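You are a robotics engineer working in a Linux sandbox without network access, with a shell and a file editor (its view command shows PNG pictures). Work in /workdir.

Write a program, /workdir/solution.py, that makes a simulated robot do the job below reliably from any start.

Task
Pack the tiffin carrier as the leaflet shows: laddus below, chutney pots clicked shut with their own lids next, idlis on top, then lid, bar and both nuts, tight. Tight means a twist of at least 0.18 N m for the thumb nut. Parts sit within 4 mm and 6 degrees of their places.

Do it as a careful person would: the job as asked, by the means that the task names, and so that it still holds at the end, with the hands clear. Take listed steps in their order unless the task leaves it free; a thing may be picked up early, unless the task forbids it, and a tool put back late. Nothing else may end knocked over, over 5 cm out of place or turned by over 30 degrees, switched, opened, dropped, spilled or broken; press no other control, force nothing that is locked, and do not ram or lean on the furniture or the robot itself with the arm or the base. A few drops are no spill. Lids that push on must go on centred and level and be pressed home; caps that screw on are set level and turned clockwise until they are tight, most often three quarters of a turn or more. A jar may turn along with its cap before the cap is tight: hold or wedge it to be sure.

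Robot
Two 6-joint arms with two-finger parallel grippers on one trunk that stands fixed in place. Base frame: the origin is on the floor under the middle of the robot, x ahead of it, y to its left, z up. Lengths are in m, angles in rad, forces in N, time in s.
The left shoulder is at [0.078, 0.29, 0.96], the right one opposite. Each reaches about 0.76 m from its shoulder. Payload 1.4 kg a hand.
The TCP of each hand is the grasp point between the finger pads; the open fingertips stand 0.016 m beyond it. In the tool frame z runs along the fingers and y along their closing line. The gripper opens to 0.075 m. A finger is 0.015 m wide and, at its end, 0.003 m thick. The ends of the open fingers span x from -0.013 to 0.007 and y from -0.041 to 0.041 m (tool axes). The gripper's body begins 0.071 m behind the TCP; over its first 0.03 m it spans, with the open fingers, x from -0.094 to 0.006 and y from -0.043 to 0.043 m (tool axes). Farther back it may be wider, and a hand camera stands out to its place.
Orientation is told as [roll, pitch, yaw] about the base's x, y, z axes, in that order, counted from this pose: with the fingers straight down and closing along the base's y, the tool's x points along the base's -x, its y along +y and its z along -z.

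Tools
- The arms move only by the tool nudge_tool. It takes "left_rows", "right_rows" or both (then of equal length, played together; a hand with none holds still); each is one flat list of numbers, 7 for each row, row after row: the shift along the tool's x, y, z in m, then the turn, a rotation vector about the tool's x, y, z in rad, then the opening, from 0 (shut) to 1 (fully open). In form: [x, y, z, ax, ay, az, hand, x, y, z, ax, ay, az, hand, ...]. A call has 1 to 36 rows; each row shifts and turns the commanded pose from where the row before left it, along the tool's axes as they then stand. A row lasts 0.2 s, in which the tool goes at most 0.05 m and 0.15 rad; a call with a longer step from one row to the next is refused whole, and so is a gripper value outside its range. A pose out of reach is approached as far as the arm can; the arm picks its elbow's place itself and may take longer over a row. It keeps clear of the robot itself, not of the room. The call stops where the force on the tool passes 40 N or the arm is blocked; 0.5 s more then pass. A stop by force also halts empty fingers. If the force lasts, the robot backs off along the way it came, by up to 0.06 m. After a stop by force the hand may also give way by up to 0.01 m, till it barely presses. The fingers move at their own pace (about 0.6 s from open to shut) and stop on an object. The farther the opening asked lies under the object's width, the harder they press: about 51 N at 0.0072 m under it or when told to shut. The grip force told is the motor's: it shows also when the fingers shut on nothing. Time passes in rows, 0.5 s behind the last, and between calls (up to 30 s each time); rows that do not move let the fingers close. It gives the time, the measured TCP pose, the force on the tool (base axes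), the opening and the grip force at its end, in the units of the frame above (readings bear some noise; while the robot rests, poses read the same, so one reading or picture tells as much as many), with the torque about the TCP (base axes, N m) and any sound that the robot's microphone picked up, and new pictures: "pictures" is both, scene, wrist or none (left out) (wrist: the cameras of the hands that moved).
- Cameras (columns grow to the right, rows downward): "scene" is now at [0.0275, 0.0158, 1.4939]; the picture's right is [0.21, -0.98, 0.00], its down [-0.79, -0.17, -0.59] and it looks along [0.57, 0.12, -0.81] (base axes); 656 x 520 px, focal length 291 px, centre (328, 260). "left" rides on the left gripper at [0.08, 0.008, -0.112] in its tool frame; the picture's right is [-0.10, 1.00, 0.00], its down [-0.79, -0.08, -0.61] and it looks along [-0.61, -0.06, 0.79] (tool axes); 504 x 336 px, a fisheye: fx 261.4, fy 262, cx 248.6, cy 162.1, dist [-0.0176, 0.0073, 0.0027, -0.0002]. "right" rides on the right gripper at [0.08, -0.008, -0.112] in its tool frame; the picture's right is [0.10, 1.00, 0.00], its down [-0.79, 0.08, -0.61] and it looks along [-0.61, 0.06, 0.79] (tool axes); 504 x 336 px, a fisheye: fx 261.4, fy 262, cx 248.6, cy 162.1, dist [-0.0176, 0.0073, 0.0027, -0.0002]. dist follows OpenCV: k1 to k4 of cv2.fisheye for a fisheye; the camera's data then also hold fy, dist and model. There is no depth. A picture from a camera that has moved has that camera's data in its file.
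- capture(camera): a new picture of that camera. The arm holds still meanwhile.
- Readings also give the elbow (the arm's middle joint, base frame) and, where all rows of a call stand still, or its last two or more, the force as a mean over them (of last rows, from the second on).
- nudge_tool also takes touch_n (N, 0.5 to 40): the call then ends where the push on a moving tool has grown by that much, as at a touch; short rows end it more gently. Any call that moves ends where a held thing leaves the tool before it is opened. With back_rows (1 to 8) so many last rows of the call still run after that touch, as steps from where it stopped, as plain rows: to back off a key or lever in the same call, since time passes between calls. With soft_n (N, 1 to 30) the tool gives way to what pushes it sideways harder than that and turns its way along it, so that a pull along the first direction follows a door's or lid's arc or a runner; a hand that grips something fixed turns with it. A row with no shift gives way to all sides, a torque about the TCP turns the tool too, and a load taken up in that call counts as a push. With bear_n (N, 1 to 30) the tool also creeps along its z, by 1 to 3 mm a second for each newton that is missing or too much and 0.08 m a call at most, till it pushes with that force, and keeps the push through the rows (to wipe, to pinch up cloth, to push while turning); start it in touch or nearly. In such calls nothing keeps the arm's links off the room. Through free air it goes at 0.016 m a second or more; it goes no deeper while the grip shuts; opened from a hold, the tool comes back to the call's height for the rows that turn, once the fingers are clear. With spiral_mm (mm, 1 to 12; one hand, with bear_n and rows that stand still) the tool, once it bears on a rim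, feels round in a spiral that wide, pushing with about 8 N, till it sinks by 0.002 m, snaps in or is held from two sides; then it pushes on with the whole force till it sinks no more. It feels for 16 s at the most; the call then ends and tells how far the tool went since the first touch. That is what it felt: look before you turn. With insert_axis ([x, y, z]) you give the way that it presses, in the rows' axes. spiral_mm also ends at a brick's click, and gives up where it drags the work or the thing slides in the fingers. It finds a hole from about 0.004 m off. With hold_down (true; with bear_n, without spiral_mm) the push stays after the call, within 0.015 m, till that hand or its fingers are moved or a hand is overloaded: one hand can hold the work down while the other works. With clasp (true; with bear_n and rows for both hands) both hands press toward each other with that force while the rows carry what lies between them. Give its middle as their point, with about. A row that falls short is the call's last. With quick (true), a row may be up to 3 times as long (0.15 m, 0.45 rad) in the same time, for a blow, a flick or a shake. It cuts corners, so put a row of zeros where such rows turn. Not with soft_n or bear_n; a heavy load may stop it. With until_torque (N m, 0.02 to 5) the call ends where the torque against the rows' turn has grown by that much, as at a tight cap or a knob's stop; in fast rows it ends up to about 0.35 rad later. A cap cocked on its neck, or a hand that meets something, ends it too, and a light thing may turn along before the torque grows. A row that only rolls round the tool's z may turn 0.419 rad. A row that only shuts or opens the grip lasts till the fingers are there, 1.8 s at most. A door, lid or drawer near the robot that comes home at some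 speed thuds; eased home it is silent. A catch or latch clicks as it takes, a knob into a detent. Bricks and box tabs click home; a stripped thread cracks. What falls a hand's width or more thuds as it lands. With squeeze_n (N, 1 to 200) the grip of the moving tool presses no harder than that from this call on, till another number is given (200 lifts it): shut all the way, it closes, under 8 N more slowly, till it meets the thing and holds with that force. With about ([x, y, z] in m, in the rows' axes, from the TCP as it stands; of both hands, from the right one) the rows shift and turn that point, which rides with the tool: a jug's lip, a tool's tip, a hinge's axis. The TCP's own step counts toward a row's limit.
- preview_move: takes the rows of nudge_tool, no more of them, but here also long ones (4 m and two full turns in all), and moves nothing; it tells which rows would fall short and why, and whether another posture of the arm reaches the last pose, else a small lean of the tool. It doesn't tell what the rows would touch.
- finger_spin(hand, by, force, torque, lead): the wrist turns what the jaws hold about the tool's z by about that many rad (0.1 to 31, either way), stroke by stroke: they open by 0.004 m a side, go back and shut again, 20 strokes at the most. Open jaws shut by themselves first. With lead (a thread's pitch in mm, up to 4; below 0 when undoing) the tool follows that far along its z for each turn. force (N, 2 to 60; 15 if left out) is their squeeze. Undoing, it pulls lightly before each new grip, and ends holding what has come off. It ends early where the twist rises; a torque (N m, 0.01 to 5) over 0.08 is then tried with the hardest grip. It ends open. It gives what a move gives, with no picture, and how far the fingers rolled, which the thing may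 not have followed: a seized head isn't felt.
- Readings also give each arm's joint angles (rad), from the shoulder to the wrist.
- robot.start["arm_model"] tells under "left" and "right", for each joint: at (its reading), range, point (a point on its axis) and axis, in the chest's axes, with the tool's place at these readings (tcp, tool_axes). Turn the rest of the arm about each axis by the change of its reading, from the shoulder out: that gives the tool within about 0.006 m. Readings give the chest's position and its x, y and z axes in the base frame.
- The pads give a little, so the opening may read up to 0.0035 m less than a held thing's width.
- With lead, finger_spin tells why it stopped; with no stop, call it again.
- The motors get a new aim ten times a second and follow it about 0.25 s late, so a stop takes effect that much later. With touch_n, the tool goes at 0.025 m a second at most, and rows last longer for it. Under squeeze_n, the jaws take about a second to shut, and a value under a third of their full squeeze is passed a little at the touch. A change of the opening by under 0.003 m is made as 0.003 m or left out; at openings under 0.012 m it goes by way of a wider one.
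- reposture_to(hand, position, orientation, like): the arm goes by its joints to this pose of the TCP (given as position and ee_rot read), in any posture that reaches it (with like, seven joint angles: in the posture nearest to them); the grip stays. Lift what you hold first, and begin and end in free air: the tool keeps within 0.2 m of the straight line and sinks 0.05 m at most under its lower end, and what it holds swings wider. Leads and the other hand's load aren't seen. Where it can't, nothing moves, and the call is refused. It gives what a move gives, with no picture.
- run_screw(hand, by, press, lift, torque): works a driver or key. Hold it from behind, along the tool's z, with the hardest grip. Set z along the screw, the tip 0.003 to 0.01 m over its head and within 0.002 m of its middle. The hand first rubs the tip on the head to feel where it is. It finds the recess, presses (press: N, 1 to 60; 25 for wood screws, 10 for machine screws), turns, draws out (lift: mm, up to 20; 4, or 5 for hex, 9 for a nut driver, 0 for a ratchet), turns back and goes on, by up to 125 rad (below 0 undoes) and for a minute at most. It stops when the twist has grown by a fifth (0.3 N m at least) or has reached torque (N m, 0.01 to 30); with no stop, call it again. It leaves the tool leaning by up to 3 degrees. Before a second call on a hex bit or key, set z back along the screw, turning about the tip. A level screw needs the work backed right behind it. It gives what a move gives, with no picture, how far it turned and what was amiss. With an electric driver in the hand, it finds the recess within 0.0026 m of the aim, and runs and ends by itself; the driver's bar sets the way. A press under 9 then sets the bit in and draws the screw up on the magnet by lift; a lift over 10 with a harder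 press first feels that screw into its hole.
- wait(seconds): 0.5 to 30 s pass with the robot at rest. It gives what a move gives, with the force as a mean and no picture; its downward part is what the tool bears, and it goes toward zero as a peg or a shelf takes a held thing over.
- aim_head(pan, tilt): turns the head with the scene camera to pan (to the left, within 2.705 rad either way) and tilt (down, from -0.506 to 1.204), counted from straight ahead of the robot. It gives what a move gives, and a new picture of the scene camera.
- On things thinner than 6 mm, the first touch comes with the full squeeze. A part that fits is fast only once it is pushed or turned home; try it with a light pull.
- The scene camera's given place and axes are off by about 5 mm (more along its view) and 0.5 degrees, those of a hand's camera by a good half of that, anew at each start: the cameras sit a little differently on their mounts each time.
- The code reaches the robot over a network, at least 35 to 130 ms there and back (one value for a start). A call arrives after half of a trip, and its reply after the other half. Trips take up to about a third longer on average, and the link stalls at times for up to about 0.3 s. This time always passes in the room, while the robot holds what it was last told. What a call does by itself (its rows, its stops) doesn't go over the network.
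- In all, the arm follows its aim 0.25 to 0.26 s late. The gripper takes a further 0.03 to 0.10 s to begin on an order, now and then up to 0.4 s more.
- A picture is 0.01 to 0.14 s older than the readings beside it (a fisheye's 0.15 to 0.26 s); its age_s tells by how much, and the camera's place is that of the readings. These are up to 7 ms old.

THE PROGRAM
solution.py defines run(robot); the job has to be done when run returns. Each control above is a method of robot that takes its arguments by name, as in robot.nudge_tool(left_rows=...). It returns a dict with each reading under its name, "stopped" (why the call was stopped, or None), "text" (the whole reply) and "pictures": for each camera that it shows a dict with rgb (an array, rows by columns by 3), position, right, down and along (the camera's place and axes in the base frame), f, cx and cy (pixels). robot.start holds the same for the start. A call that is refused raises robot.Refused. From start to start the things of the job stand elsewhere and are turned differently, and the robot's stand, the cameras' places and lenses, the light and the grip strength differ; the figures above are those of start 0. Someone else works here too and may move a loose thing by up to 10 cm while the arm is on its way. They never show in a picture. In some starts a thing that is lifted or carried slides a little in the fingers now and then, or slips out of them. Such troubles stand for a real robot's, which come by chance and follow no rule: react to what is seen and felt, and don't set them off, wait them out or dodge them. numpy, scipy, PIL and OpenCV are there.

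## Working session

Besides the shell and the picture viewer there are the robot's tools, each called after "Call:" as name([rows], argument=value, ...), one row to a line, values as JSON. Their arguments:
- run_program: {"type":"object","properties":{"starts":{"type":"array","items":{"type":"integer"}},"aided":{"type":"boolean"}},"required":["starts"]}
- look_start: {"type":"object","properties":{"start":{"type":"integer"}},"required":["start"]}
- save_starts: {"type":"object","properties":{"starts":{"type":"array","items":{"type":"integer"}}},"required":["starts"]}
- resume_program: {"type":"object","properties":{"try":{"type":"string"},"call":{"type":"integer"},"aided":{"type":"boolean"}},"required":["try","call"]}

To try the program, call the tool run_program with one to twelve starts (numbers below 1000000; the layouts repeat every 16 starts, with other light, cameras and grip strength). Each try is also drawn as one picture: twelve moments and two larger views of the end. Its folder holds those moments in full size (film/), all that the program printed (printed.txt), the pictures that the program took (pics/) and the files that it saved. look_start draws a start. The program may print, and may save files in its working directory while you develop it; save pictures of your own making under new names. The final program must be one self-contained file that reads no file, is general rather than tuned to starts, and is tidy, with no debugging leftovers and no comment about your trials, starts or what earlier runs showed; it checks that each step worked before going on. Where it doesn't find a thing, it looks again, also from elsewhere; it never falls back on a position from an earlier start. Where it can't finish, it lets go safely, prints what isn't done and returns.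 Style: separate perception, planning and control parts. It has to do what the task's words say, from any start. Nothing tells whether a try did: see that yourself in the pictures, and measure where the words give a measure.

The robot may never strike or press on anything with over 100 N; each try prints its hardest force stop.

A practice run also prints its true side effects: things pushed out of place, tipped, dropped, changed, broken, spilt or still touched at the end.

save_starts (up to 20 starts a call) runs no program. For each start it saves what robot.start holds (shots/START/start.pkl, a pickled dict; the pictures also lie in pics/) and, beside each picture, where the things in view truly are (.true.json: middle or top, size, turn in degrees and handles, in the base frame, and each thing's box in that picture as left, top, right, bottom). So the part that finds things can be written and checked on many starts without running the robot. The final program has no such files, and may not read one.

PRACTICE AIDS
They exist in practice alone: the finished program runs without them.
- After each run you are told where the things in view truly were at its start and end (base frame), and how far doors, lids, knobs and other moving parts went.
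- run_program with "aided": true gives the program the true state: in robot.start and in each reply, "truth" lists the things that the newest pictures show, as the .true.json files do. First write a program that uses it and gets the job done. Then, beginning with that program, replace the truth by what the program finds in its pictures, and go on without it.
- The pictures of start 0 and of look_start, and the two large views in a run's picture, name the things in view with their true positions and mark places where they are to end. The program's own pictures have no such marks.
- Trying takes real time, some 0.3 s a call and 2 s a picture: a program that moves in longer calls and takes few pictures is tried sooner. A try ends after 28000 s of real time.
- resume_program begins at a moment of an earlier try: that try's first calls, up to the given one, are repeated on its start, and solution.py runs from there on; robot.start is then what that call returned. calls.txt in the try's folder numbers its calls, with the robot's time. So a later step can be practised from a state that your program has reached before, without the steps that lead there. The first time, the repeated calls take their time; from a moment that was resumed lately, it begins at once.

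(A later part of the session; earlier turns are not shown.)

```bash
cd /workdir && cat src/c_parts.py
```

```text
# =====================================================================================
# The parts. Each has its origin in the middle of its underside and its x along the
# line of the rods. An outline is a list of edges: points, directions along the edge,
# outward directions, and the shade in which the part stands out from what lies behind.
# Its bulk is a list of upright cans: x, y, inner radius, outer radius, bottom, top.
# =====================================================================================

TABLE_Z = 0.74
TRAY_HALF_X, TRAY_HALF_Y, TRAY_RIM, TRAY_FLOOR = 0.160, 0.155, 0.0146, 0.004
ROD_X, ROD_R, TIP_R, ROD_TOP, THREAD_START = 0.0685, 0.0029, 0.0027, 0.181, 0.161
PLATE_R, PLATE_H, LUG_X, LUG_Y = 0.0603, 0.0088, 0.079, 0.012
TIN_R, TIN_H, TIN_WALL, TIN_FLOOR, DIVIDER_H = 0.0586, 0.0477, 0.002, 0.006, 0.017
EAR_R, HOLE_R, EAR_H, TIN_EAR_Z, LID_EAR_Z = 0.0088, 0.0035, 0.003, 0.044, 0.0063
LID_R, LID_EDGE, KNOB_R, KNOB_TOP = 0.0587, 0.0041, 0.0169, 0.0185
LADDU_R, LADDU_CUP = 0.0168, 0.002
IDLI_R, IDLI_H = 0.0192, 0.023
POT_R, POT_FOOT, POT_H, SEAT_X, SEAT_R, SEAT_H = 0.0214, 0.0209, 0.0267, 0.027, 0.024, 0.009
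CAP_R, CAP_H, CAP_SKIRT = 0.0247, 0.0096, 0.004
BAR_X, BAR_Y, BAR_TOP, BAR_HOLE_R = 0.0788, 0.0104, 0.0145, 0.0036
HANDLE_X, HANDLE_R, HANDLE_Z = 0.021, 0.007, 0.048
NUT_R, NUT_H, BORE_R, COLLAR_R, COLLAR_H = 0.01265, 0.018, 0.0032, 0.009, 0.0049
NUT_SLIDE, NUT_TRAVEL, PITCH = 0.008, 0.006, 0.001     # a nut slides onto its rod, then is screwed down
TIN_STEP, FOOD_RING = 0.045, 0.0323
TILTS = np.arange(0.0, 0.95, 0.1)       # how far the fingers may lean away from the arm


def ring(centre, radius, shade, count, arc=(0.0, 2 * np.pi), out=1):
    a = arc[0] + (arc[1] - arc[0]) * (np.arange(count) + 0.5) / count
    return centre + radius * heading(a), heading(a + np.pi / 2), out * heading(a), shade


def line(a, b, out, shade, count):
    a, b = np.asarray(a, float), np.asarray(b, float)
    t = (np.arange(count)[:, None] + 0.5) / count
    return a + t * (b - a), np.tile(unit(b - a), (count, 1)), np.tile(unit(out), (count, 1)), shade


def cylinder_sides(eye, a, b, radius, shade, count):
    """The two straight edges of a cylinder's silhouette."""
    axis = unit(b - a)
    toward = eye - a - axis * ((eye - a) @ axis)
    cosine = min(radius / np.linalg.norm(toward), 1.0)
    outs = [cosine * unit(toward) + s * np.sqrt(1 - cosine ** 2) * np.cross(axis, unit(toward)) for s in (1, -1)]
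    return [line(a + radius * out, b + radius * out, out, shade, count) for out in outs]


def rounded(eye, radius, height, shade, count, arc=np.pi):
    """Silhouette of a ball, or of a disc with a round edge, up to an angle either side of its top."""
    centre = EZ * height / 2
    view = unit(eye - centre)
    side = unit(np.cross(EZ + 0.001 * EX, view))
    a = arc * (2 * np.arange(count)[:, None] + 1 - count) / count
    out = np.cos(a) * np.cross(view, side) + np.sin(a) * side
    for _ in range(3):
        points = centre + (radius - height / 2) * unit(out * [1, 1, 0]) + height / 2 * out
        rays = unit(eye - points)
        out = unit(out - rays * (out * rays).sum(1, keepdims=True))
    return points, np.cross(rays, out), out, shade


def ear_edges(z):
    edges = []
    for a in (0.0, np.pi):
        centre = ROD_X * heading(a) + EZ * z
        edges += [ring(centre, EAR_R, "shiny", 18, (a - 2.2, a + 2.2)), ring(centre, HOLE_R, "shiny", 10, out=-1)]
    return edges


def rim_edges(radius, z):
    return [ring(EZ * z, radius, "steel", 36, (a + 0.2, a + np.pi - 0.2)) for a in (0.0, np.pi)]


def pinches(c, inset, lowest=0.002):
    """Hand poses (rows of coordinates) with the pads on a point, this far from the fingers' ends."""
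    T = hand_pose(c) @ pose(p=[0.4 * inset - 0.0005, 0, inset - FINGERTIP[0, 2]])
    T[:, 2, 3] += np.maximum(lowest - carried(T, np.c_[FINGERTIP, [0, 0]])[..., 2].min(1), 0)
    return T


def upright_pinches(z, inset, lowest=0.002, rolls=(0.0,)):
    return pinches(grid([0], [0], [z], rolls, -TILTS, [0]), inset, lowest)


class Part:
    name = ""
    period = None       # turn after which the part looks the same; None if it is round
    plain = 0           # how many points at the head of its outline do not tell how it is turned
    radius = 0.0
    height = 0.0
    face = 0.0          # height at which it shows as a patch of its colour
    floor = None        # height at which a small thing would lie on it
    colour = "grey"
    weight = 0.0
    width = 0.0         # between the fingers
    squeeze = FULL_SQUEEZE
    spare = 0.014       # by how much the fingers stand wider on their way to it
    release = 0.0045    # and when they leave it
    hole = None         # height at which it first meets the rods, if it goes on them
    catch = 0.0015      # how far off a rod may be and still slip in
    sight = 0.004       # from how far above the rods' tips it is aimed
    drops = (0.0,)      # heights over its place from which it may be let go
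    play = 0.004        # how far from its place it may be seen

    def __repr__(self):
        return self.name

    def turns(self):
        """The turns after which it looks the same."""
        return np.array([flat_pose(0, 0, 0, a) for a in np.arange(0, 2 * np.pi - 0.01, self.period or np.pi / 12)])

    def holds(self):
        """Poses of a hand that holds it, but for those turns."""
        raise NotImplementedError

    def fittings(self):
        """Further cans that a hand must keep off."""
        return []

    def outline(self, eye):
        raise NotImplementedError

    def cans(self):
        return [(0, 0, 0, self.radius, 0, self.height)]


class Tray(Part):
    name, period, radius, height, colour = "tray", np.pi, TRAY_HALF_X, TRAY_RIM, "purple"

    def outline(self, eye):
        x, y, z, c = TRAY_HALF_X, TRAY_HALF_Y, TRAY_RIM, 0.025
        return ([line((s * x, c - y, z), (s * x, y - c, z), s * EX, "purple", 24) for s in (1, -1)]
                + [line((c - x, s * y, z), (x - c, s * y, z), s * EY, "purple", 24) for s in (1, -1)])

    def cans(self):
        return []


class Frame(Part):
    name, period, plain, radius, height, face = "frame", np.pi, 60, PLATE_R, PLATE_H, PLATE_H
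    width, spare, release, weight = 2 * ROD_R, 0.024, 0.016, 4.6

    def fittings(self):
        return [(s * ROD_X, 0, 0, ROD_R + 0.004, 0, ROD_TOP + 0.002) for s in (1, -1)]

    def holds(self):
        """On a rod, closing about along the line of the rods, so that it cannot swing between the pads."""
        yaws = np.radians(np.r_[-120:-59:15, 60:121:15])
        return pinches(grid([ROD_X], [0], [0.145], [0], -TILTS[1::2], yaws), 0.010)

    def outline(self, eye):
        edges = [ring(EZ * PLATE_H, PLATE_R, "steel", 30, (a + 0.3, a + np.pi - 0.3)) for a in (0.0, np.pi)]
        for s in (1, -1):
            near, end, foot = (np.array([s * x, 0, PLATE_H]) for x in (PLATE_R + 0.003, LUG_X, ROD_X))
            edges.append(line(end - 0.009 * EY, end + 0.009 * EY, s * EX, "steel", 5))
            edges += [line(near + t * LUG_Y * EY, end + t * LUG_Y * EY, t * EY, "steel", 5) for t in (1, -1)]
            thread, tip = (foot + EZ * (z - PLATE_H) for z in (THREAD_START, ROD_TOP))
            edges += cylinder_sides(eye, thread + 0.002 * EZ, tip - 0.002 * EZ, ROD_R, "steel", 8)
            edges.append(ring(tip, 0.7 * ROD_R, "steel", 3, bearing(foot - eye) + np.array([-0.6, 0.6])))
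        return edges

    def cans(self):
        return ([(0, 0, 0, PLATE_R, 0, PLATE_H)]
                + [(s * ROD_X, 0, 0, r, 0, z) for s in (1, -1) for r, z in ((LUG_Y, PLATE_H), (ROD_R, ROD_TOP))])


class StackedFrame(Frame):
    """The frame under the full stack, where the tips of its rods are all that counts."""

    plain, radius = 0, ROD_R

    def outline(self, eye):
        edges = []
        for tip in grid([-ROD_X, ROD_X], [0], [ROD_TOP]):
            edges.append(ring(tip, TIP_R, "shiny", 8, bearing(tip - eye) + np.array([-1.4, 1.4])))
            edges += cylinder_sides(eye, tip - 0.008 * EZ, tip - 0.001 * EZ, ROD_R, "shiny", 6)
        return edges


class Tin(Part):
    name, period, plain, radius, height, face = "tin", np.pi, 72, TIN_R, TIN_H, TIN_H
    width, spare, release, weight, hole, floor = 0.004, 0.022, 0.008, 0.8, TIN_EAR_Z - EAR_H, TIN_FLOOR

    def holds(self):
        a, side, tilt = grid(np.radians(np.arange(60, 121, 10)), [1, -1], TILTS).T
        wall = (TIN_R - TIN_WALL) * heading(a) + EZ * (TIN_H - 0.014)
        return pinches(np.c_[wall, 0 * a, -tilt, a + side * np.pi / 2], 0.006)

    def outline(self, eye):
        return rim_edges(TIN_R, TIN_H) + ear_edges(TIN_EAR_Z)

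    def cans(self):
        return ([(0, 0, TIN_R - TIN_WALL, TIN_R, 0, TIN_H), (0, 0, 0, TIN_R, 0, TIN_FLOOR)]
                + [(s * ROD_X, 0, HOLE_R, EAR_R, TIN_EAR_Z - EAR_H, TIN_EAR_Z) for s in (1, -1)])


class DividedTin(Tin):
    name = "divided tin"

    def fittings(self):
        return [(*xy, 0, 0.0015, 0, DIVIDER_H) for t in np.linspace(-0.054, 0.054, 28) for xy in ((t, 0), (0, t))]


class PotTin(Tin):
    name = "pot tin"


class Lid(Part):
    name, period, plain, radius, height, face = "lid", np.pi, 72, LID_R, KNOB_TOP, LID_EDGE
    width, release, weight, hole, floor = 2 * KNOB_R, 0.010, 0.5, LID_EAR_Z - EAR_H, LID_EDGE

    def holds(self):
        return pinches(grid([0], [0], [0.013], [0], -TILTS, np.arange(12) * np.pi / 12), 0.003, 0.0085)

    def outline(self, eye):
        return rim_edges(LID_R, LID_EDGE) + ear_edges(LID_EAR_Z)

    def cans(self):
        return ([(0, 0, 0, LID_R, 0, LID_EDGE), (0, 0, 0, KNOB_R, 0, KNOB_TOP)]
                + [(s * ROD_X, 0, HOLE_R, EAR_R, LID_EAR_Z - EAR_H, LID_EAR_Z) for s in (1, -1)])


class Laddu(Part):
    name, radius, height, face, colour = "laddu", LADDU_R, 2 * LADDU_R, LADDU_R, "orange"
    width, squeeze, drops, play = 2 * LADDU_R, SOFT_SQUEEZE, (0.001, 0.004), 0.007

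    def holds(self):
        return upright_pinches(LADDU_R, 0.003, rolls=(-0.1, 0.0, 0.1))

    def outline(self, eye):
        return [rounded(eye, LADDU_R, 2 * LADDU_R, "orange", 32)]

    def cans(self):
        return [(0, 0, 0, LADDU_R * r, 0, LADDU_R * (1 + h)) for r, h in ((1, 0.4), (0.85, 0.75), (0.55, 1))]


class Idli(Part):
    name, radius, height, face, colour = "idli", IDLI_R, IDLI_H, IDLI_H / 2, "white"
    width, squeeze, drops, play = 2 * IDLI_R, SOFT_SQUEEZE, (0.005, 0.008), 0.007

    def holds(self):
        return upright_pinches(IDLI_H / 2, 0.003, rolls=(-0.14, 0.0, 0.14))

    def outline(self, eye):
        return [rounded(eye, IDLI_R, IDLI_H, "pale", 30, 2.3)]

    def cans(self):
        return [(0, 0, 0, IDLI_R, 0, 0.7 * IDLI_H), (0, 0, 0, 0.75 * IDLI_R, 0, IDLI_H)]


class Pot(Part):
    radius, height, face = POT_R, POT_H, POT_H / 2
    width, squeeze, spare = 2 * POT_R, LIGHT_SQUEEZE, 0.012

    def __init__(self, colour):
        self.name, self.colour = colour + " pot", colour

    def holds(self):
        return upright_pinches(POT_H - 0.008, 0.005)

    def outline(self, eye):
        a = bearing(eye)
        return [ring(EZ * POT_H, POT_R, self.colour, 32, (a + 1.1, a + 2 * np.pi - 1.1)),
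                ring(EZ * 0.0, POT_FOOT, self.colour, 12, (a - 1.35, a + 1.35))]


class Cap(Part):
    radius, height, face = CAP_R, CAP_H, CAP_H / 2
    width, squeeze, spare = 2 * CAP_R, LIGHT_SQUEEZE, 0.011

    def __init__(self, colour):
        self.name, self.colour = colour + " pot lid", colour

    def holds(self):
        return upright_pinches(0.005, 0.003, 0.0015)

    def outline(self, eye):
        a = bearing(eye)
        return [ring(EZ * CAP_H, CAP_R, self.colour, 28, (a + 1.2, a + 2 * np.pi - 1.2)),
                ring(EZ * 0.0, CAP_R, self.colour, 18, (a - 1.3, a + 1.3))]


class Bar(Part):
    name, period, radius, height, face = "bar", np.pi, BAR_Y, BAR_TOP, BAR_TOP
    width, release, weight, hole = 0.052, 0.010, 0.5, 0.0

    def holds(self):
        return pinches(grid([0], [0], [HANDLE_Z - 0.004], [0], -TILTS, [np.pi / 2]), 0.008)

    def outline(self, eye):
        x, y, z = BAR_X, BAR_Y, BAR_TOP
        edges = [line((-x, s * y, z), (x, s * y, z), s * EY, "steel", 24) for s in (1, -1)]
        edges += [line((s * x, -y, z), (s * x, y, z), s * EX, "steel", 8) for s in (1, -1)]
        edges += [ring(np.array([s * ROD_X, 0, z]), BAR_HOLE_R, "dark", 10) for s in (1, -1)]
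        ends = [np.array([s * 0.8 * HANDLE_X, 0, HANDLE_Z]) for s in (1, -1)]
        return edges + cylinder_sides(eye, *ends, HANDLE_R, "dark", 8)

    def cans(self):
        bottom, top = HANDLE_Z - HANDLE_R, HANDLE_Z + HANDLE_R
        return ([(x, 0, 0, BAR_Y, 0, BAR_TOP) for x in np.linspace(-ROD_X, ROD_X, 9)]
                + [(x, 0, 0, HANDLE_R, bottom, top) for x in np.linspace(-0.018, 0.018, 5)])


class Nut(Part):
    name, radius, height, face, colour = "nut", NUT_R, NUT_H, NUT_H / 2, "black"
    width, release, hole, catch, sight = 2 * NUT_R, 0.012, 0.0, 0.001, 0.015

    def holds(self):
        return pinches(grid([0], [0], [0.011], [0], [-0.4, -0.5, -0.6, -0.7], [0]), 0.003, 0.006)

    @staticmethod
    def turning_holds():
        """At these leans the wrist stays about over the nut while the hand turns round it."""
        return pinches(grid([0], [0], [0.011], [0], [-0.25, -0.35, -0.15, -0.5, -0.6, -0.7, -0.8], [0]), 0.003, 0.006)

    def outline(self, eye):
        a, across = bearing(eye), np.linspace(-0.9, 0.9, 18) * NUT_R
        depths = [np.sqrt(np.maximum(r ** 2 - across ** 2, 0)) for r in (NUT_R, COLLAR_R)]
        collar = (depths[1] > 0.003) & (depths[0] - depths[1] < COLLAR_H * np.hypot(*eye[:2]) / eye[2])
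        r, z = np.where(collar, [[COLLAR_R], [0.0]], [[NUT_R], [COLLAR_H]])[..., None]
        out = heading(a + np.arcsin(across / r[:, 0]))
        return [ring(EZ * NUT_H, NUT_R, "steel", 18, (a + 1.9, a + 2 * np.pi - 1.9)),
                ring(EZ * NUT_H, BORE_R, "dark", 10),
                (r * out + z * EZ, np.cross(EZ, out), out, "dark")]

    def cans(self):
        return [(0, 0, 0, COLLAR_R, 0, COLLAR_H), (0, 0, 0, NUT_R, COLLAR_H, NUT_H)]
```

```bash
cd /workdir && cat src/f_plan.py
```

```text
# =====================================================================================
# Planning: room for the hand, ways between poses, viewpoints, and how to hold things.
# A hand pose is planned as x, y, z, roll, pitch, yaw (see hand_pose).
# =====================================================================================

AMPLE_ROOM = 0.03
HOVER = 0.035           # a hand stops this far above a thing to look at it
ARM_LENGTH = 0.3        # weighs a turn of the hand against a shift
EASY_REACH, STROKE_STEP = 0.48, 0.05
TRUNK_FRONT, TRUNK_TOP = 0.10, 1.0
SIDE_ROOM = {"left": 0.25, "right": 0.10}   # how far past the outer edge of the trays an arm may swing
BACK_ROOM = 0.07                            # and how far past their far edge
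ARM_BERTH, WRIST_BERTH = 0.02, 0.018        # the robot keeps its arms this far apart, and a wrist so much farther


def spheres_round(cans):
    """Small spheres along the upper edges of cans and over their undersides."""
    circles = []
    for x, y, inner, outer, bottom, top in cans:
        circles += [(x, y, bottom + 0.002, r) for r in np.arange(outer - 0.002, inner - 0.001, -0.012)]
        circles += [(x, y, top - 0.002, outer - 0.002)] * (top > bottom + 0.004)
    points = np.vstack([ring(np.array([x, y, z]), r, "", max(6, int((r + 0.002) / 0.0016)))[0]
                        for x, y, z, r in circles])
    return np.c_[points, np.full(len(points), 0.002)]


def distance_to_cans(spheres, cans):
    """Least gap between each set of spheres and the cans, which count as standing on the table."""
    flat = np.float32(spheres.reshape(-1, 4))
    gaps = np.full(len(flat), AMPLE_ROOM, np.float32)
    index = np.arange(len(flat))
    x, y, z, r = flat.T
    for cx, cy, inner, outer, _, top in np.float32(cans[np.argsort(-cans[:, 5])]):
        low = z - r < top + AMPLE_ROOM
        if not low.all():
            index, x, y, z, r = (a[low] for a in (index, x, y, z, r))
        rho = np.sqrt((x - cx) ** 2 + (y - cy) ** 2)
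        near = np.flatnonzero(rho - r < outer + AMPLE_ROOM)
        side = np.maximum(rho[near] - outer, inner - rho[near] if inner > 0 else -1)
        above = z[near] - top
        here = np.hypot(np.maximum(side, 0), np.maximum(above, 0)) + np.minimum(np.maximum(side, above), 0) - r[near]
        gaps[index[near]] = np.minimum(gaps[index[near]], here)
    return gaps.reshape(spheres.shape[:-1]).min(-1)


def with_berth(spheres):
    """The spheres of an arm, which end with the three of its wrist, as the other arm must keep off them."""
    spheres = spheres.copy()
    spheres[..., -3:, 3] += WRIST_BERTH
    return spheres


def screened(points, eye, spheres):
    """Which points lie behind a sphere, seen from the eye."""
    rays, centres = unit(points - eye), spheres[:, :3] - eye
    along = np.clip(rays @ centres.T, 0, np.linalg.norm(points - eye, axis=1)[:, None])
    return ((centres ** 2).sum(1) - 2 * along * (rays @ centres.T) + along ** 2 < (spheres[:, 3] + 0.004) ** 2).any(1)


def next_try(misses, catch, view):
    """Where a rod most likely is, given where it was missed; pictures leave most doubt along the view."""
    places = grid(*[np.arange(-16, 17) * catch / 4] * 2, [0.0])
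    chance = (1 + ((places @ view / 2.5) ** 2 + (places @ np.cross(EZ, view)) ** 2) / catch ** 2) ** -2.0
    for miss in misses:
        chance *= 1 - 0.9 * np.exp(-(np.linalg.norm((places - miss)[:, :2], axis=1) / (1.15 * catch)) ** 4)
    return places[chance.argmax()]


def path_length(way):
    steps = np.diff(way, axis=-2)
    return np.maximum(np.linalg.norm(steps[..., :3], axis=-1), ARM_LENGTH * np.linalg.norm(steps[..., 3:], axis=-1))


def subdivided(way, parts):
    t = (np.arange(parts) / parts)[:, None]
    legs = way[..., :-1, None, :] * (1 - t) + way[..., 1:, None, :] * t
    return np.concatenate([legs.reshape(way.shape[:-2] + (-1, 6)), way[..., -1:, :]], -2)


class Goal:
    """A place for a thing, on another thing or else in the base frame; it is reached from this far above."""

    def __init__(self, base, offset, lift, cost=0.0):
        self.base, self.offset, self.lift, self.cost = base, offset, lift, cost

    @property
    def pose(self):
        return self.base.pose @ self.offset if self.base else self.offset

    def moved(self, by):
        return Goal(self.base, self.offset @ by, self.lift, self.cost)

    def above(self, height):
        return self.pose @ pose(p=EZ * height)


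class Planner:
    def __init__(self, world):
        self.world = world
        self.unknown_top = TABLE_Z + ROD_TOP     # things not found yet may stand this high
        self.dice = np.random.default_rng(0)

    def load(self, hand):
        """Spheres round what the hand holds, in its tool frame."""
        held = [thing for thing in self.world.things if thing.holder == hand]
        return np.vstack([np.zeros((0, 4))] + [carried(t.pose, spheres_round(t.part.cans())) for t in held])

    def obstacles(self, hand, without=()):
        world = self.world
        without = [*without] + [thing for thing in world.things if thing.holder == hand]
        cans = [world.cans(without)] + [placed_cans(thing.part.fittings(), thing.pose) for thing in world.things
                                        if thing.packed and thing not in without]
        x, y = np.linspace(-1, 1, 21) * (TRAY_HALF_X - 0.006), np.linspace(-1, 1, 21) * (TRAY_HALF_Y - 0.006)
        rim = np.vstack([grid(x, y[[0, -1]], [0]), grid(x[[0, -1]], y, [0])])
        sizes = np.tile([0, 0.008, 0, TABLE_Z + TRAY_RIM - 0.004], (len(rim), 1))
        cans += [np.c_[apply(tray.pose, rim)[:, :2], sizes] for tray in world.all(Tray)]
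        cans.append([[*arm.kin.shoulder[:2], 0, 0.055, 0, 1.05] for arm in world.arms.values()])
        return np.vstack(cans)

    def room(self, hand, T, opening, cans, load=np.zeros((0, 4))):
        """For each of a stack of hand poses: the least gap to anything, and the joints' slack."""
        arm = self.world.arms[hand]
        q = arm.solve(T)
        slack, gaps = arm.kin.slack(q), np.full(T.shape[:-2], -AMPLE_ROOM)
        reached = slack > -0.2
        own = carried(T[reached], np.vstack([hand_spheres(opening), load]))
        links = arm.link_spheres(q[reached])
        lowest = (own[..., 2] - own[..., 3]).min(-1)
        over_table = lowest - self.unknown_top
        over_table = np.where((self.unknown_top > TABLE_Z) | (over_table < 0), over_table, 3 * over_table)
        trunk = (np.maximum(own[..., 0] - TRUNK_FRONT, own[..., 2] - TRUNK_TOP) - own[..., 3]).min(-1)
        whole = np.concatenate([own[:, ::6], own[:, -len(load) - 12:], links], 1)
        gaps[reached] = np.min([distance_to_cans(own, cans), distance_to_cans(links[:, 9:], cans), over_table, trunk,
                                self.inside_bounds(whole), self.from_other_arm(hand, whole)], 0)
        return gaps, slack

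    def inside_bounds(self, spheres):
        trays = np.array([tray.pose[:2, 3] for tray in self.world.all(Tray)])
        if len(trays) < 2:
            return np.full(len(spheres), AMPLE_ROOM)
        x, y, _, r = np.moveaxis(spheres, -1, 0)
        left = trays[:, 1].max() + TRAY_HALF_Y + SIDE_ROOM["left"] - y
        right = y - (trays[:, 1].min() - TRAY_HALF_Y - SIDE_ROOM["right"])
        back = trays[:, 0].max() + TRAY_HALF_X + BACK_ROOM - x
        return (np.minimum(np.minimum(left, right), back) - r).min(-1) + 0.02

    def from_other_arm(self, hand, spheres):
        other = with_berth(self.world.arms[other_hand(hand)].spheres())
        spheres, other = with_berth(spheres), np.vstack([other[:-30:5], other[-30:]])
        gaps = np.full(len(spheres), AMPLE_ROOM)
        across = np.abs(spheres[..., 1, None] - np.percentile(other[:, 1], [0, 50, 100])).min((1, 2))
        near = np.flatnonzero(across < 0.18)
        for chunk in np.array_split(near, len(near) // 200 + 1):
            part = spheres[chunk]
            squares = ((part[..., :3] ** 2).sum(-1)[..., None] + (other[:, :3] ** 2).sum(-1)
                       - 2 * part[..., :3] @ other[:, :3].T)
            gaps[chunk] = (np.sqrt(np.abs(squares)) - part[..., 3:] - other[:, 3]).min((1, 2), initial=1.0) - ARM_BERTH
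        return gaps

    def route(self, hand, goal, opening):
        """Corners of a clear way from where the hand is to the goal; a load is kept about level."""
        ends = np.array([hand_coordinates(self.world.arms[hand].tool()), hand_coordinates(goal)])
        cans, load = self.obstacles(hand), self.load(hand)
        end_gaps, end_slack = self.room(hand, hand_pose(ends), opening, cans, load)
        if end_slack[1] < -0.02:
            raise Setback(f"the {hand} hand cannot reach that far")
        end_slack = np.maximum(end_slack, -0.05)

        def fault(ways, parts):
            poses = subdivided(ways, parts)
            gaps, slack = self.room(hand, hand_pose(poses), opening, cans, load)
            away = [np.linalg.norm(poses[..., :3] - end[:3], axis=-1) for end in ends]
            wanted = np.minimum(np.minimum(*(g - 0.002 + 0.2 * d for g, d in zip(end_gaps, away))), 0.018)
            strain = min(0.06, *end_slack) - 0.005 - slack.min(-1)
            return np.maximum((wanted - gaps).max(-1), 0) + 0.4 * np.maximum(strain, 0)

        if fault(ends[None], 30)[0] == 0:
            return ends
        middle = ends + [[0.15], [-0.15]] * (ends[1] - ends[0]) + [0, 0, 0.03, 0, 0, 0]
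        spread = np.tile([0.06, 0.05, 0.05, 0.0, 0.05 if len(load) else 0.2, 0.3], (2, 1))
        best, least = None, np.inf
        for round_ in range(9):
            corners = middle + spread * self.dice.normal(size=(50, 2, 6)) * self.dice.uniform(0.2, 1.2, (50, 1, 1))
            ways = np.concatenate([np.tile(ends[:1], (50, 1, 1)), corners, np.tile(ends[1:], (50, 1, 1))], 1)
            faults = fault(ways, 10)
            costs = 40 * faults + path_length(ways).sum(-1)
            order = np.argsort(costs)
            if costs[order[0]] < least:
                best, least, left_over = ways[order[0]], costs[order[0]], faults[order[0]]
            if left_over == 0 and round_ >= 1:
                break
            middle, spread = (best[1:3] + corners[order[:5]].mean(0)) / 2, spread * 0.85
        if left_over > 0.008:
            raise Setback(f"the {hand} hand finds no clear way")
        return best

    def timed(self, hand, way, opening, pace):
        """One pose for each row: slow where there is little room and toward the ends."""
        dense = subdivided(way, 24)
        along = np.r_[0, np.cumsum(path_length(dense))]
        gaps = self.room(hand, hand_pose(dense), opening, self.obstacles(hand), self.load(hand))[0]
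        limits = np.clip(gaps, min(0.006, pace), pace)
        limits = (limits + 0.4 * np.abs(along[:, None] - along)).min(1)
        marks = [0.0]
        while marks[-1] < along[-1]:
            ease = min(0.004 + 0.7 * marks[-1], 0.0012 + 0.55 * (along[-1] - marks[-1]))
            marks.append(min(marks[-1] + min(np.interp(marks[-1], along, limits), ease), along[-1]))
        return hand_pose(np.array([np.interp(marks[1:] or [0.0], along, column) for column in dense.T]).T)

    def poses_facing(self, hand, point, distances, opening, n=1200):
        """Hand poses with room round them, drawn at random, from which its camera looks toward a point."""
        arm, draw = self.world.arms[hand], self.dice.uniform
        outward = bearing(point - arm.kin.shoulder)
        R = (about(2, outward + draw(-0.4, 0.4, n)) @ about(1, -draw(-0.2, 0.6, n))
             @ about(0, draw(-0.25, 0.25, n)) @ about(2, draw(-1.3, 1.3, n)) @ FINGERS_DOWN)
        rays = unit([-0.33, 0, 0.94]) * draw(*distances, (n, 1))
        T = np.tile(np.eye(4), (n, 1, 1))
        T[:, :3, :3] = R
        T[:, :3, 3] = point - (R @ (arm.mount()[:3, 3] + rays)[..., None])[..., 0]
        T = T[(arm.slack(T) > 0.1) & ((R @ unit(rays)[..., None])[:, 2, 0] < -0.35)]
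        return T[self.room(hand, T, opening, self.obstacles(hand), self.load(hand))[0] > 0.025]

    def clearest(self, hand, T, things, opening):
        """Of a stack of hand poses, the one with room round it from which most of these things show."""
        world, arm = self.world, self.world.arms[hand]
        if len(T) == 0:
            return None
        gaps, slack = self.room(hand, T, opening, self.obstacles(hand), self.load(hand))
        held = [thing for thing in world.things if thing.holder == hand]
        standing = world.cans(held + [thing for thing in things if not thing.part.period])

        def shown(tool):
            camera, count = tool @ arm.mount(), 0
            spheres = carried(tool, hand_spheres(opening)[:-len(CAMERA_BOOM)])
            cans = np.vstack([standing] + [placed_cans(thing.part.cans(), tool @ thing.pose) for thing in held])
            for thing in things:
                points = apply(thing.pose, joined(thing.part.outline(apply(inverse(thing.pose), camera[:3, 3])))[0])
                count += ((np.abs(unit(apply(inverse(camera), points))[:, :2]) < (0.75, 0.55)).all(1)
                          & ~screened(points, camera[:3, 3], spheres)
                          & ~hidden(points + 0.001 * EZ, camera[:3, 3], cans, -0.0007)).sum()
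            return count

        return max(T[(gaps > 0.012) & (slack > 0.05)], key=shown, default=None)

    def viewpoints(self, hand, point, distances, count, opening=MAX_OPENING):
        """Hand poses, as unlike each other as may be, from which its camera has a point in plain view."""
        arm, T = self.world.arms[hand], self.poses_facing(hand, point, distances, opening)
        if len(T) == 0:
            return []
        q = arm.solve(T) * [2, 2, 2, 1.5, 1.5, 0.7]
        chosen = [np.linalg.norm(q - np.median(q, 0), axis=1).argmin()]
        while len(chosen) < count:
            chosen.append(np.linalg.norm(q[:, None] - q[chosen], axis=2).min(1).argmax())
        tour = chosen[:1]
        while set(chosen) - set(tour):
            tour.append(min(set(chosen) - set(tour), key=lambda i: np.linalg.norm(q[i] - q[tour[-1]])))
        return list(T[tour])

    def ease(self, hand, T, opening, cans, lift, lean=0.1):
        """How well poses suit the hand, as a gap in m: room round it, and reach there and lifted, where it may lean."""
        arm = self.world.arms[hand]
        raised = T.copy()
        raised[..., 2, 3] += lift
        q = arm.solve(T)
        ease = 0.1 * np.minimum(arm.kin.slack(q), arm.slack(raised) + 0.02 + lean) - 0.001
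        fit = ease > 0
        ease[fit] = np.minimum(ease[fit], self.room(hand, T[fit], opening, cans)[0])
        ease[~fit] -= 0.01
        awkward = 0.0003 * np.nan_to_num(4 * q[..., 4] ** 2 + q[..., 5] ** 2) + 0.014 * (1 + T[..., 2, 2])
        return np.minimum(ease, 0.009 + 0.1 * ease) - awkward * np.clip(ease / 0.01, 0.2, 1.0)

    def goal_ease(self, hand, part, goal, holds, without=()):
        """Ease of each hold at a goal, for each turn of the part."""
        T = goal.pose @ part.turns()[:, None] @ holds
        cans, lean = self.obstacles(hand, without), 0.0 if part.hole is not None else 0.1
        return self.ease(hand, T, part.width + part.release, cans, goal.lift, lean) - goal.cost

    def best_hold(self, hand, things, goals):
        """The ease, the thing and the hold (in its frame) that suit the hand best for one of the goals."""
        part, choices = things[0].part, []
        holds, turns = part.holds(), part.turns()
        at_goal = np.max([self.goal_ease(hand, part, goal, holds, things).max(0) for goal in goals], 0)
        for thing in things:
            cans = self.obstacles(hand, [thing])
            at_start = self.ease(hand, thing.pose @ turns[:, None] @ holds, thing.opening, cans, HOVER)
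            ease = -0.003 * np.logaddexp(-at_start.max(0) / 0.003, -at_goal / 0.003)
            best = ease.argmax()
            choices.append((ease[best], thing, turns[at_start[:, best].argmax()] @ holds[best]))
        return max(choices, key=lambda choice: choice[0])

    def best_push(self, hand, top, without):
        """The pose of the shut hand that has its fingertips' corner on a point, to push it down."""
        leans, yaws = [-0.2, -0.3, -0.5, -0.6, -0.7], np.arange(24) * np.pi / 12
        T = hand_pose(grid(*top[:, None], [0], leans, yaws)) @ pose(p=-FINGERTIP[0])
        return T[self.ease(hand, T, 0.0, self.obstacles(hand, without), HOVER).argmax()]

    def holds_round(self, hand, nut, opening):
        """For each lean of the hand: its holds on a nut, turned step by step, and at which of them it has room."""
        place, cans = nut.pose[:3, 3], self.obstacles(hand, [nut])
        outward = bearing(place - self.world.arms[hand].kin.shoulder)
        turns = np.array([flat_pose(*place, outward + yaw) for yaw in np.arange(-1.7, 1.71, STROKE_STEP)])
        for hold in nut.part.turning_holds():
            gaps, slack = self.room(hand, turns @ hold, opening, cans)
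            yield inverse(nut.pose) @ turns @ hold, (gaps > 0.002) & (slack > 0.12)

    def turning_hand(self, nut):
        """The right hand runs a nut down, unless it has to stretch for it more than the left."""
        stretch = {hand: np.hypot(*(nut.pose[:3, 3] - arm.kin.shoulder)[:2]) for hand, arm in self.world.arms.items()}
        return "left" if stretch["right"] > max(stretch["left"], EASY_REACH) else "right"

    def stroke(self, hand, nut, opening, most):
        """The hold from which a hand can turn a nut clockwise the farthest, and by what angle."""
        strokes = []
        for holds, fit in self.holds_round(hand, nut, opening):
            runs = ndimage.label(fit)[0]
            longest = np.flatnonzero(runs == np.bincount(runs, fit).argmax())
            steps = min(len(longest) - 1, round(most / STROKE_STEP)) * fit.any()
            strokes.append((holds[longest[(len(longest) + steps) // 2]], steps * STROKE_STEP))
        hold, angle = max(strokes, key=lambda stroke: min(stroke[1], 2.5))
        if angle < 0.4:
            raise Setback(f"the {hand} hand has no room to turn the nut")
        return hold, angle

    def steadying_hold(self, hand, nut, opening, away_from):
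        """The hold on a nut that leaves the most room for the other arm, upright over another place."""
        holds = np.vstack([holds[fit] for holds, fit in self.holds_round(hand, nut, opening)])
        if len(holds) == 0:
            raise Setback(f"the {hand} hand has no room to hold the nut")
        arm, other = self.world.arms[hand], self.world.arms[other_hand(hand)]
        q = arm.solve(nut.pose @ holds)
        spheres = with_berth(np.concatenate([carried(nut.pose @ holds, hand_spheres(opening)), arm.link_spheres(q)], 1))
        offsets, along = (spheres[..., :3] - away_from) * [1, 1, 0], unit((other.kin.shoulder - away_from) * [1, 1, 0])
        offsets -= np.maximum(offsets @ along, 0)[..., None] * along
        widths = np.interp(spheres[..., 2] - away_from[2], [0.0, 0.06], [0.02, 0.07])
        room = (np.linalg.norm(offsets, axis=-1) - spheres[..., 3] - widths).min(-1)
        return holds[(room + 0.03 * np.minimum(arm.kin.slack(q), 0.35)).argmax()]

    def best_goal(self, hand, thing, goals):
        """The goal for a held thing, and its turn there, that suit the hand best. With a nut, the camera
        is to look away from the carrier, so that the rod's tip stands out against the table."""
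        hold = inverse(thing.pose)
        ease = np.array([self.goal_ease(hand, thing.part, goal, hold[None])[:, 0] for goal in goals])
        if isinstance(thing.part, Nut) and goals[0].base:
            outward = unit(goals[0].offset[:2, 3]) @ -(thing.part.turns() @ hold)[:, :2, 0].T
            ease += 0.008 * np.minimum(outward, 0.5)
        i, j = np.unravel_index(ease.argmax(), ease.shape)
        return goals[i].moved(thing.part.turns()[j])
```

```bash
cd /workdir && cat src/j_pack.py; cat dev/nutvar.py dev/nutep.py
```

```text
# =====================================================================================
# The steps of the leaflet.
# =====================================================================================

SNUG_TWIST, TIGHT_TWIST = 0.12, 0.30
WIND_STEP = 0.025
NUT_OPENING = Nut.width + Nut.release
GRIPPING = Tolerance(0.0012, 0.002, 0.04, 0.15)


class Packer(Handler):
    def __init__(self, robot):
        super().__init__(robot)
        self.stack = []         # what has been threaded on the rods
        self.nuts = {}          # by the side of their rod
        self.tight = set()      # the hands whose nut has been felt to be tight

    def to_do(self, kind, colour=None):
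        """The things of a kind that are yet to be packed; one that lies amiss in the carrier comes first."""
        things = [thing for thing in self.world.all(kind) if not thing.done and colour in (None, thing.part.colour)]
        return [thing for thing in things if thing.packed] or things

    def sort_tins(self):
        self.planner.unknown_top = TABLE_Z
        tins = sorted(self.world.all(Tin), key=lambda tin: -self.seat_votes.get(tin, 0.0))
        for tin in tins:
            tin.part = PotTin() if tin is tins[0] else DividedTin()

    def table_edge(self, y):
        """How far ahead the table begins."""
        world, picture = self.world, self.overview()
        first_tray = min(tray.pose[0, 3] for tray in self.trays.values()) - TRAY_HALF_X
        places, wood, free = world.top_view(picture, "wood", np.array([first_tray - 0.04, y, TABLE_Z]), 0.09)
        wooden = wood.sum(1) > 0.8 * free.sum(1) + 10
        return places[wooden.argmax(), 0, 0] + 0.01 if wooden.any() else first_tray

    def work_spot(self):
        """Where both arms reach over the frame."""
        y = max(apply(self.trays["right"].pose, [-0.13, TRAY_HALF_Y, 0])[1] + 0.085, -0.06)
        spot = np.array([max(self.table_edge(y) + 0.07, 0.27), y, TABLE_Z])
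        return flat_pose(*spot, bearing(spot - self.world.arms["right"].kin.shoulder) - np.pi / 2)

    def place_frame(self):
        frame, goal = self.frame, Goal(None, self.work_spot(), 0.03)
        for _ in range(4):
            distance, angle = min((gap(frame.pose @ T, goal.pose) for T in frame.part.turns()), key=lambda g: g[1])
            if distance < 0.015 and angle < 0.15 and not frame.holder:
                return
            name = frame.holder or max(HANDS, key=lambda name: self.planner.best_hold(name, [frame], [goal])[0])
            hand = self.use(name)
            self.set_down(hand, self.fetch(hand, [frame], [goal])[1])
        raise Setback("the frame does not stay where it is put")

    def thread(self, name, kind):
        """Puts a tin, the lid or the bar on the rods, down onto what is there."""
        hand, things = self.use(name), self.to_do(kind)
        part = things[0].part
        z = PLATE_H + TIN_STEP * min(len(self.stack), 3) + (LID_EAR_Z if kind is Bar else 0.0)
        mouth, holes = ROD_TOP - part.hole - z, grid([-ROD_X, ROD_X], [0], [part.hole])
        thing, goal = self.fetch(hand, things, [Goal(self.frame, pose(p=EZ * z), mouth + 0.014)])
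        self.approach(hand, goal)
        self.enter(hand, goal, mouth, holes)
        self.lower(hand, goal, FAIR, 0.003)
        for covered in self.carrier():
            covered.covered = not covered.part.period
        self.leave(hand, goal, np.array([0.001, 0.001, 0.0015, 0.015, 0.015, 0.012]))
        self.approve(thing, goal)
        self.stack.append(thing)

    def add_food(self, kind):
        """Puts a laddu or an idli into the free quarter of the top tin that is hardest to reach."""
        hand, tin, things = self.use("right"), self.stack[-1], self.to_do(kind)
        part = things[0].part
        taken = [apply(inverse(tin.pose), thing.pose[:3, 3]) for thing in self.world.all(kind) if thing.done]
        places = [place for place in FOOD_RING * heading((np.arange(4) + 0.5) * np.pi / 2)
                  if not any((np.sign(place[:2]) == np.sign(other[:2])).all() for other in taken)]
        rests = [Goal(tin, pose(p=place + EZ * TIN_FLOOR), 0.0) for place in places]
        if things[0].packed and any(self.sits_at(things[0], rest) for rest in rests):
            things[0].done = True
            return
        quarters = [[Goal(tin, pose(p=place + EZ * (TIN_FLOOR + drop)), TIN_H + 0.004, 0.5 * drop)
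                     for drop in part.drops] for place in places]
        goals = min(quarters, key=lambda g: self.planner.goal_ease(hand.name, part, g[1], part.holds(), things).max())
        thing, goal = self.fetch(hand, things, goals)
        self.approach(hand, goal)
        self.lower(hand, goal, LOOSE, 0.0)
        hand.settle(hand.bringing(goal.pose), LOOSE, thing.pose[:3, 3], 8)
        if np.hypot(*(self.world.where(thing) - goal.pose)[:2, 3]) > 0.0025:
            raise Setback(f"the {thing} does not get to its place")
        drop = goal.offset[2, 3] - TIN_FLOOR
        rest = goal.moved(pose(p=-EZ * drop))
        self.leave(hand, rest, np.array([0.0015, 0.0015, 0.001, 0.0, 0.0, 0.0]), drop + 0.003)
        self.approve(thing, rest)

    def add_pot(self, colour):
        hand, tin = self.use("right"), self.stack[-1]
        side = np.sign(tin.pose[1, 0]) * (1 if colour == "green" else -1)
        goals = [Goal(tin, pose(p=[side * SEAT_X, 0, TIN_FLOOR]), TIN_H + 0.008)]
        pot, goal = self.fetch(hand, self.to_do(Pot, colour), goals)
        self.approach(hand, goal)
        self.lower(hand, goal, FAIR, 0.002)
        self.leave(hand, goal, np.array([0.001, 0.001, 0.001, 0.01, 0.01, 0.0]), 0.0025)
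        self.approve(pot, goal)

    def close_pot(self, colour):
        """Sets a pot's own lid on it, and presses it till it clicks."""
        hand, (cap,) = self.use("right"), self.to_do(Cap, colour)
        pot = next(pot for pot in self.world.all(Pot) if pot.part.colour == colour)
        if not (hand.clicked and cap.packed):
            hand.clicked = False
            self.set_cap(hand, cap, pot)
            self.click(hand, cap, pot)
        if not hand.clicked:
            raise Setback(f"the {cap} did not click")
        cap.done = True

    def set_cap(self, hand, cap, pot):
        _, goal = self.fetch(hand, [cap], [Goal(pot, pose(p=EZ * (POT_H - CAP_SKIRT)), 0.045)])
        if pot.covered:
            pot.covered = False
            self.world.loosen([pot], on_level(0.0015, 0.0))
        self.approach(hand, goal)
        self.dip_through(hand, goal, CAP_SKIRT, 0.003, 0.0025, CENTRED, cap.pose[:3, 3])
        pot.covered = True
        self.leave(hand, goal, np.array([0.001, 0.001, 0.002, 0.03, 0.03, 0.0]), CAP_SKIRT + 0.003)

    def click(self, hand, cap, pot):
        """Presses on the middle of a pot's lid with the shut fingers, harder each time."""
        if lean_of(cap.pose) > 0.12:
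            raise Setback(f"the {cap} lies askew")
        push = inverse(cap.pose) @ self.planner.best_push(hand.name, apply(cap.pose, EZ * CAP_H), [pot, cap])
        hand.opening = 0.0
        self.hover(hand, lambda: shifted(cap.pose @ push, 0.025 * EZ))
        hand.straight(shifted(cap.pose @ push, 0.004 * EZ))
        hand.settle(shifted(cap.pose @ push, 0.003 * EZ), LOOSE, FINGERTIP[0], 5)
        hand.straight(shifted(cap.pose @ push, -0.002 * EZ), 0.004, free=False)
        for force in (12, 20, 26, 32, 36):
            if not hand.clicked:
                hand.press(force, FINGERTIP[0])
        hand.come_out()
        self.world.loosen([cap], np.array([0.0005, 0.0005, 0.002, 0.02, 0.02, 0.0]))
        self.look(hand, 2)

    # ---- the nuts ----

    def add_nut(self, side):
        """Sets a nut on a rod, where it slides down to the thread."""
        hand, self.frame.part = self.use("right"), StackedFrame()
        rod = Goal(self.frame, pose(p=[side * ROD_X, 0, ROD_TOP - NUT_SLIDE]), NUT_SLIDE + 0.017)
        nut, goal = self.fetch(hand, self.to_do(Nut), [rod])
        self.approach(hand, goal)
        self.enter(hand, goal, NUT_SLIDE, np.zeros((1, 3)))
        self.nuts[side] = nut
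        hand.let_go()
        self.world.put(nut, goal.pose, np.array([0.001, 0.001, 0.001, 0.01, 0.01, 0.0]), self.frame)
        nut.done = True

    def nut_gap(self, nut):
        """How far a nut has yet to go down its rod."""
        return nut.pose[2, 3] - (self.frame.pose[2, 3] + ROD_TOP - NUT_SLIDE - NUT_TRAVEL)

    def reach_round(self, hand, nut, hold):
        """Brings the open fingers round a nut; gives the point of the hand that lies on its axis."""
        point = inverse(hold)[:3, 3]
        hand.relax()
        hand.set_grip(NUT_OPENING, hand.squeeze)
        if np.linalg.norm(apply(hand.at, point) - nut.pose[:3, 3]) < 0.012:
            hand.spin(hand_coordinates(nut.pose @ hold)[5] - hand_coordinates(hand.at)[5], point)
            hand.relax()
        else:
            self.world.loosen(self.world.group(self.frame), on_level(0.002, 0.01))
            self.hover(hand, lambda: shifted(nut.pose @ hold, EZ * HOVER))
        hand.way_out = (nut.pose @ hold)[2, 3] + HOVER
        distance, angle = gap(hand.at, nut.pose @ hold)
        if distance > 0.003 or angle > 0.07:
            hand.straight(nut.pose @ hold)
        self.world.loosen(self.world.group(self.frame), on_level(0.001, 0.01))
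        self.look(hand)
        hand.settle(nut.pose @ hold, GRIPPING, point, 3)
        return point

    def pinch_nut(self, hand, nut, squeeze):
        hand.set_grip(0.0, squeeze)
        if not hand.grips(nut.part):
            raise Missing(nut)

    def run_down(self, side, spare):
        """Turns a nut, stroke by stroke, till it bears on the bar or is only a spare distance short of it."""
        if side not in self.nuts or not self.nuts[side].done:
            self.add_nut(side)
        nut, stops, turned = self.nuts[side], 0, 0.0
        hand = self.use(self.planner.turning_hand(nut))
        while self.nut_gap(nut) > spare:
            if turned > 10 * 2 * np.pi:
                raise Setback("the nut does not go down its rod")
            hold, angle = self.planner.stroke(hand.name, nut, NUT_OPENING, np.pi)
            point = self.reach_round(hand, nut, hold)
            self.pinch_nut(hand, nut, LIGHT_SQUEEZE)
            turned += max(angle, 1.5)
            try:
                hand.spin(-angle, point, 3.0, until_torque=SNUG_TWIST)
            except Stopped:
                stops += 1
                if self.nut_gap(nut) < 0.0015 * stops:
                    return
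            else:
                nut.pose, stops = shifted(nut.pose, -EZ * PITCH * angle / (2 * np.pi)), 0
            self.world.loosen([nut], np.array([0, 0, 0.0002, 0, 0, 0]))

    def steady(self, hand, nut, other_nut):
        """Holds the carrier by a nut, out of the way of the hand that is to turn the other nut."""
        hand.come_out()
        self.reach_round(hand, nut, self.planner.steadying_hold(hand.name, nut, NUT_OPENING, other_nut.pose[:3, 3]))
        self.pinch_nut(hand, nut, FULL_SQUEEZE)

    def tighten(self, name):
        """One hand turns the nut on its side till the twist, beyond that of the empty hand, is well over
        what is asked. The other hand holds the other nut, so that the carrier does not turn along."""
        nuts = dict(zip(HANDS, sorted(self.nuts.values(), key=lambda nut: -nut.pose[1, 3])))
        hand, nut, helper, turned = self.hands[name], nuts[name], self.hands[other_hand(name)], 0.0
        self.busy = helper
        self.steady(helper, nuts[helper.name], nut)
        self.busy = hand
        hand.come_out()
        for _ in range(8):
            hold, angle = self.planner.stroke(name, nut, NUT_OPENING, 1.4)
            point = self.reach_round(hand, nut, hold)
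            idle = np.mean(list(hand.wind(point, WIND_STEP, 6))[2:])
            hand.relax()
            self.pinch_nut(hand, nut, FULL_SQUEEZE)
            twists = [0.0, 0.0]
            for twist in hand.wind(point, WIND_STEP, int(angle / WIND_STEP) - 6):
                twists, turned = twists + [twist - idle], turned + WIND_STEP
                if turned > 0.35:
                    self.tight.discard(helper.name)
                if np.median(twists[-3:]) > TIGHT_TWIST:
                    hand.relax()
                    self.tight.add(name)
                    return
        raise Setback("the nut does not get tight")

    def tighten_nuts(self):
        """Tightens the nuts in turn: one that has gone far may have eased the other."""
        self.park_both()
        for name in ("right", "left") * 4:
            if name not in self.tight:
                self.tighten(name)
        if len(self.tight) < 2:
            raise Setback("the nuts do not stay tight")

    def steps(self):
        """What is to be done, in the order of the leaflet: a name, a method and its arguments."""
        colours = ("green", "red")
        return ([("finding the trays and the frame", self.find_layout)]
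                + [(f"finding the parts on the {side}", self.survey, side) for side in ("right", "left")]
                + [("telling the tins apart", self.sort_tins), ("setting the frame ready", self.place_frame),
                   ("the bottom tin", self.thread, "left", DividedTin)]
                + [(f"laddu {count}", self.add_food, Laddu) for count in range(1, 5)]
                + [("the pot tin", self.thread, "left", PotTin)]
                + [(f"the {colour} pot", self.add_pot, colour) for colour in colours]
                + [(f"the {colour} pot's lid", self.close_pot, colour) for colour in colours]
                + [("the top tin", self.thread, "left", DividedTin)]
                + [(f"idli {count}", self.add_food, Idli) for count in range(1, 5)]
                + [("the lid", self.thread, "left", Lid), ("the bar", self.thread, "right", Bar)]
                + [("putting on a nut", self.run_down, side, 0.001) for side in (1, -1)]
                + [("running a nut down", self.run_down, side, -0.002) for side in (-1, 1)]
                + [("tightening the nuts", self.tighten_nuts)])


def run(robot):
    packer = Packer(robot)
    steps = packer.steps()
    try:
        while steps:
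            packer.persist(*steps[0][1:])
            steps.pop(0)
        print("the tiffin carrier is packed")
    except Exception as trouble:
        print(f"{trouble}; not done: " + ", ".join(name for name, *_ in steps))
    packer.withdraw()
import sys,types,glob,pickle,multiprocessing
src=open('/workdir/dev/allcode.py').read()
def variant(v):
    s=src
    if v=='A': return s
    s=s.replace('"steel", "shiny"]','"steel", "shiny", "bare"]').replace('[-chroma, -chroma, glare]','[-chroma, -chroma, -chroma, glare]').replace('7.0, 2.5, 2.5])','7.0, 2.5, 2.5, LC])').replace('LC]',{'B':'2.5','C':'2.5','D':'4.0','E':'2.5'}[v]+']')
    s=s.replace('ring(tip, TIP_R, "shiny"','ring(tip, TIP_R, "bare"')
    if v=='C': s=s.replace('''        offset, found = self.best_peaks(fall, LEAST''','''        fall = np.where((rows[:, None] == SHADE_ROW["bare"]) & (fall > 2.0), np.hypot(fall, bright), fall)
        offset, found = self.best_peaks(fall, LEAST''')
    if v=='E': s=s.replace('''            edges.append(ring(tip, TIP_R, "bare", 8, bearing(tip - eye) + np.array([-1.4, 1.4])))\n''','').replace('ROD_R, "shiny", 6','ROD_R, "shiny", 8')
    return s
def play(a):
    f,v=a
    m=types.ModuleType('allcode'); sys.modules['allcode']=m; exec(variant(v),m.__dict__); g=m; np=g.np
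    w,seq=pickle.load(open(f,'rb')); frame=w.all(g.Frame)[0]; nut=[t for t in w.things if t.holder][0]; out=[]; shares=[]
    def off():
        N=w.where(nut)[:3,3]; rod=min(g.apply(frame.pose,[[g.ROD_X,0,g.ROD_TOP],[-g.ROD_X,0,g.ROD_TOP]]),key=lambda p:np.linalg.norm((p-N)[:2])); c=g.hand_coordinates(w.arms['right'].tool()); d=(N-rod)*1e3
        return np.array([d@g.heading(c[5]),d@g.heading(c[5]+np.pi/2),d[2]])
    for i,(n,shot,arms,dip) in enumerate(seq):
        for h,x in w.arms.items(): x.q,x.side,x.opening=arms[h]
        if dip: out.append(off())
        if i==2 or seq[i-1][3]: w.loosen([frame],g.on_level(.0004,.004))
        p=w.develop('right',shot); w.observe(p,2); shares.append(frame.share if frame.sight!='unseen' else -1)
    return out[-1],len(out),np.median(shares)
if __name__=='__main__':
    import numpy as np
    fs=sorted(glob.glob('/tmp/ne/*.pkl')); V=sys.argv[1]
    with multiprocessing.Pool(2) as P: R=P.map(play,[(f,v) for f in fs for v in V])
    R=[R[i:i+len(V)] for i in range(0,len(R),len(V))]
    for f,r in zip(fs,R): print(f[8:-4],'n%2d'%r[0][1],' | '.join('%4.1f %4.1f %.2f'%(*x[0][:2],x[2]) for x in r))
    E=np.array([[x[0][:2] for x in r] for r in R]); print('mean',E.mean(0).round(2).tolist()); print('rms',np.sqrt((E**2).mean(0)).round(2).tolist())
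exec(open('/workdir/dev/lib.py').read())
import re,os
os.makedirs('/tmp/ne',exist_ok=True)
for d in sorted(sum([glob.glob('/workdir/runs/%s*'%a) for a in sys.argv[1:]],[])):
    log=open(d+'/log.txt').read(); st={int(b):int(a) for a,b in re.findall(r'\[(\d+)\] STEP (\d+)',log)}
    if 24 not in st: continue
    dips=[int(a) for a in re.findall(r'\[(\d+)\]   DIP nut',log)]
    C={n:r['pictures']['right'] for n,_,_,r in stream(d+'/calls.pkl') if n>st[22] and 'right' in (r.get('pictures') or {})}
    S=[(n,w) for n,cam,_,w in stream(d+'/snaps.pkl') if n in C and cam=='right' and n<=dips[-1]+1]
    for s in (22,23):
        D=[n for n in dips if st[s]<n<st[s+1]]
        seq=[(n,w) for n,w in S if st[s]<n<=D[-1]+1 and any(t.holder for t in w.things)]
        pickle.dump((seq[0][1],[(n,C[n],{h:(a.q,a.side,a.opening) for h,a in w.arms.items()},n-1 in D) for n,w in seq]),open('/tmp/ne/%s_%d.pkl'%(d[-11:].replace('_start','_'),s),'wb'))
```

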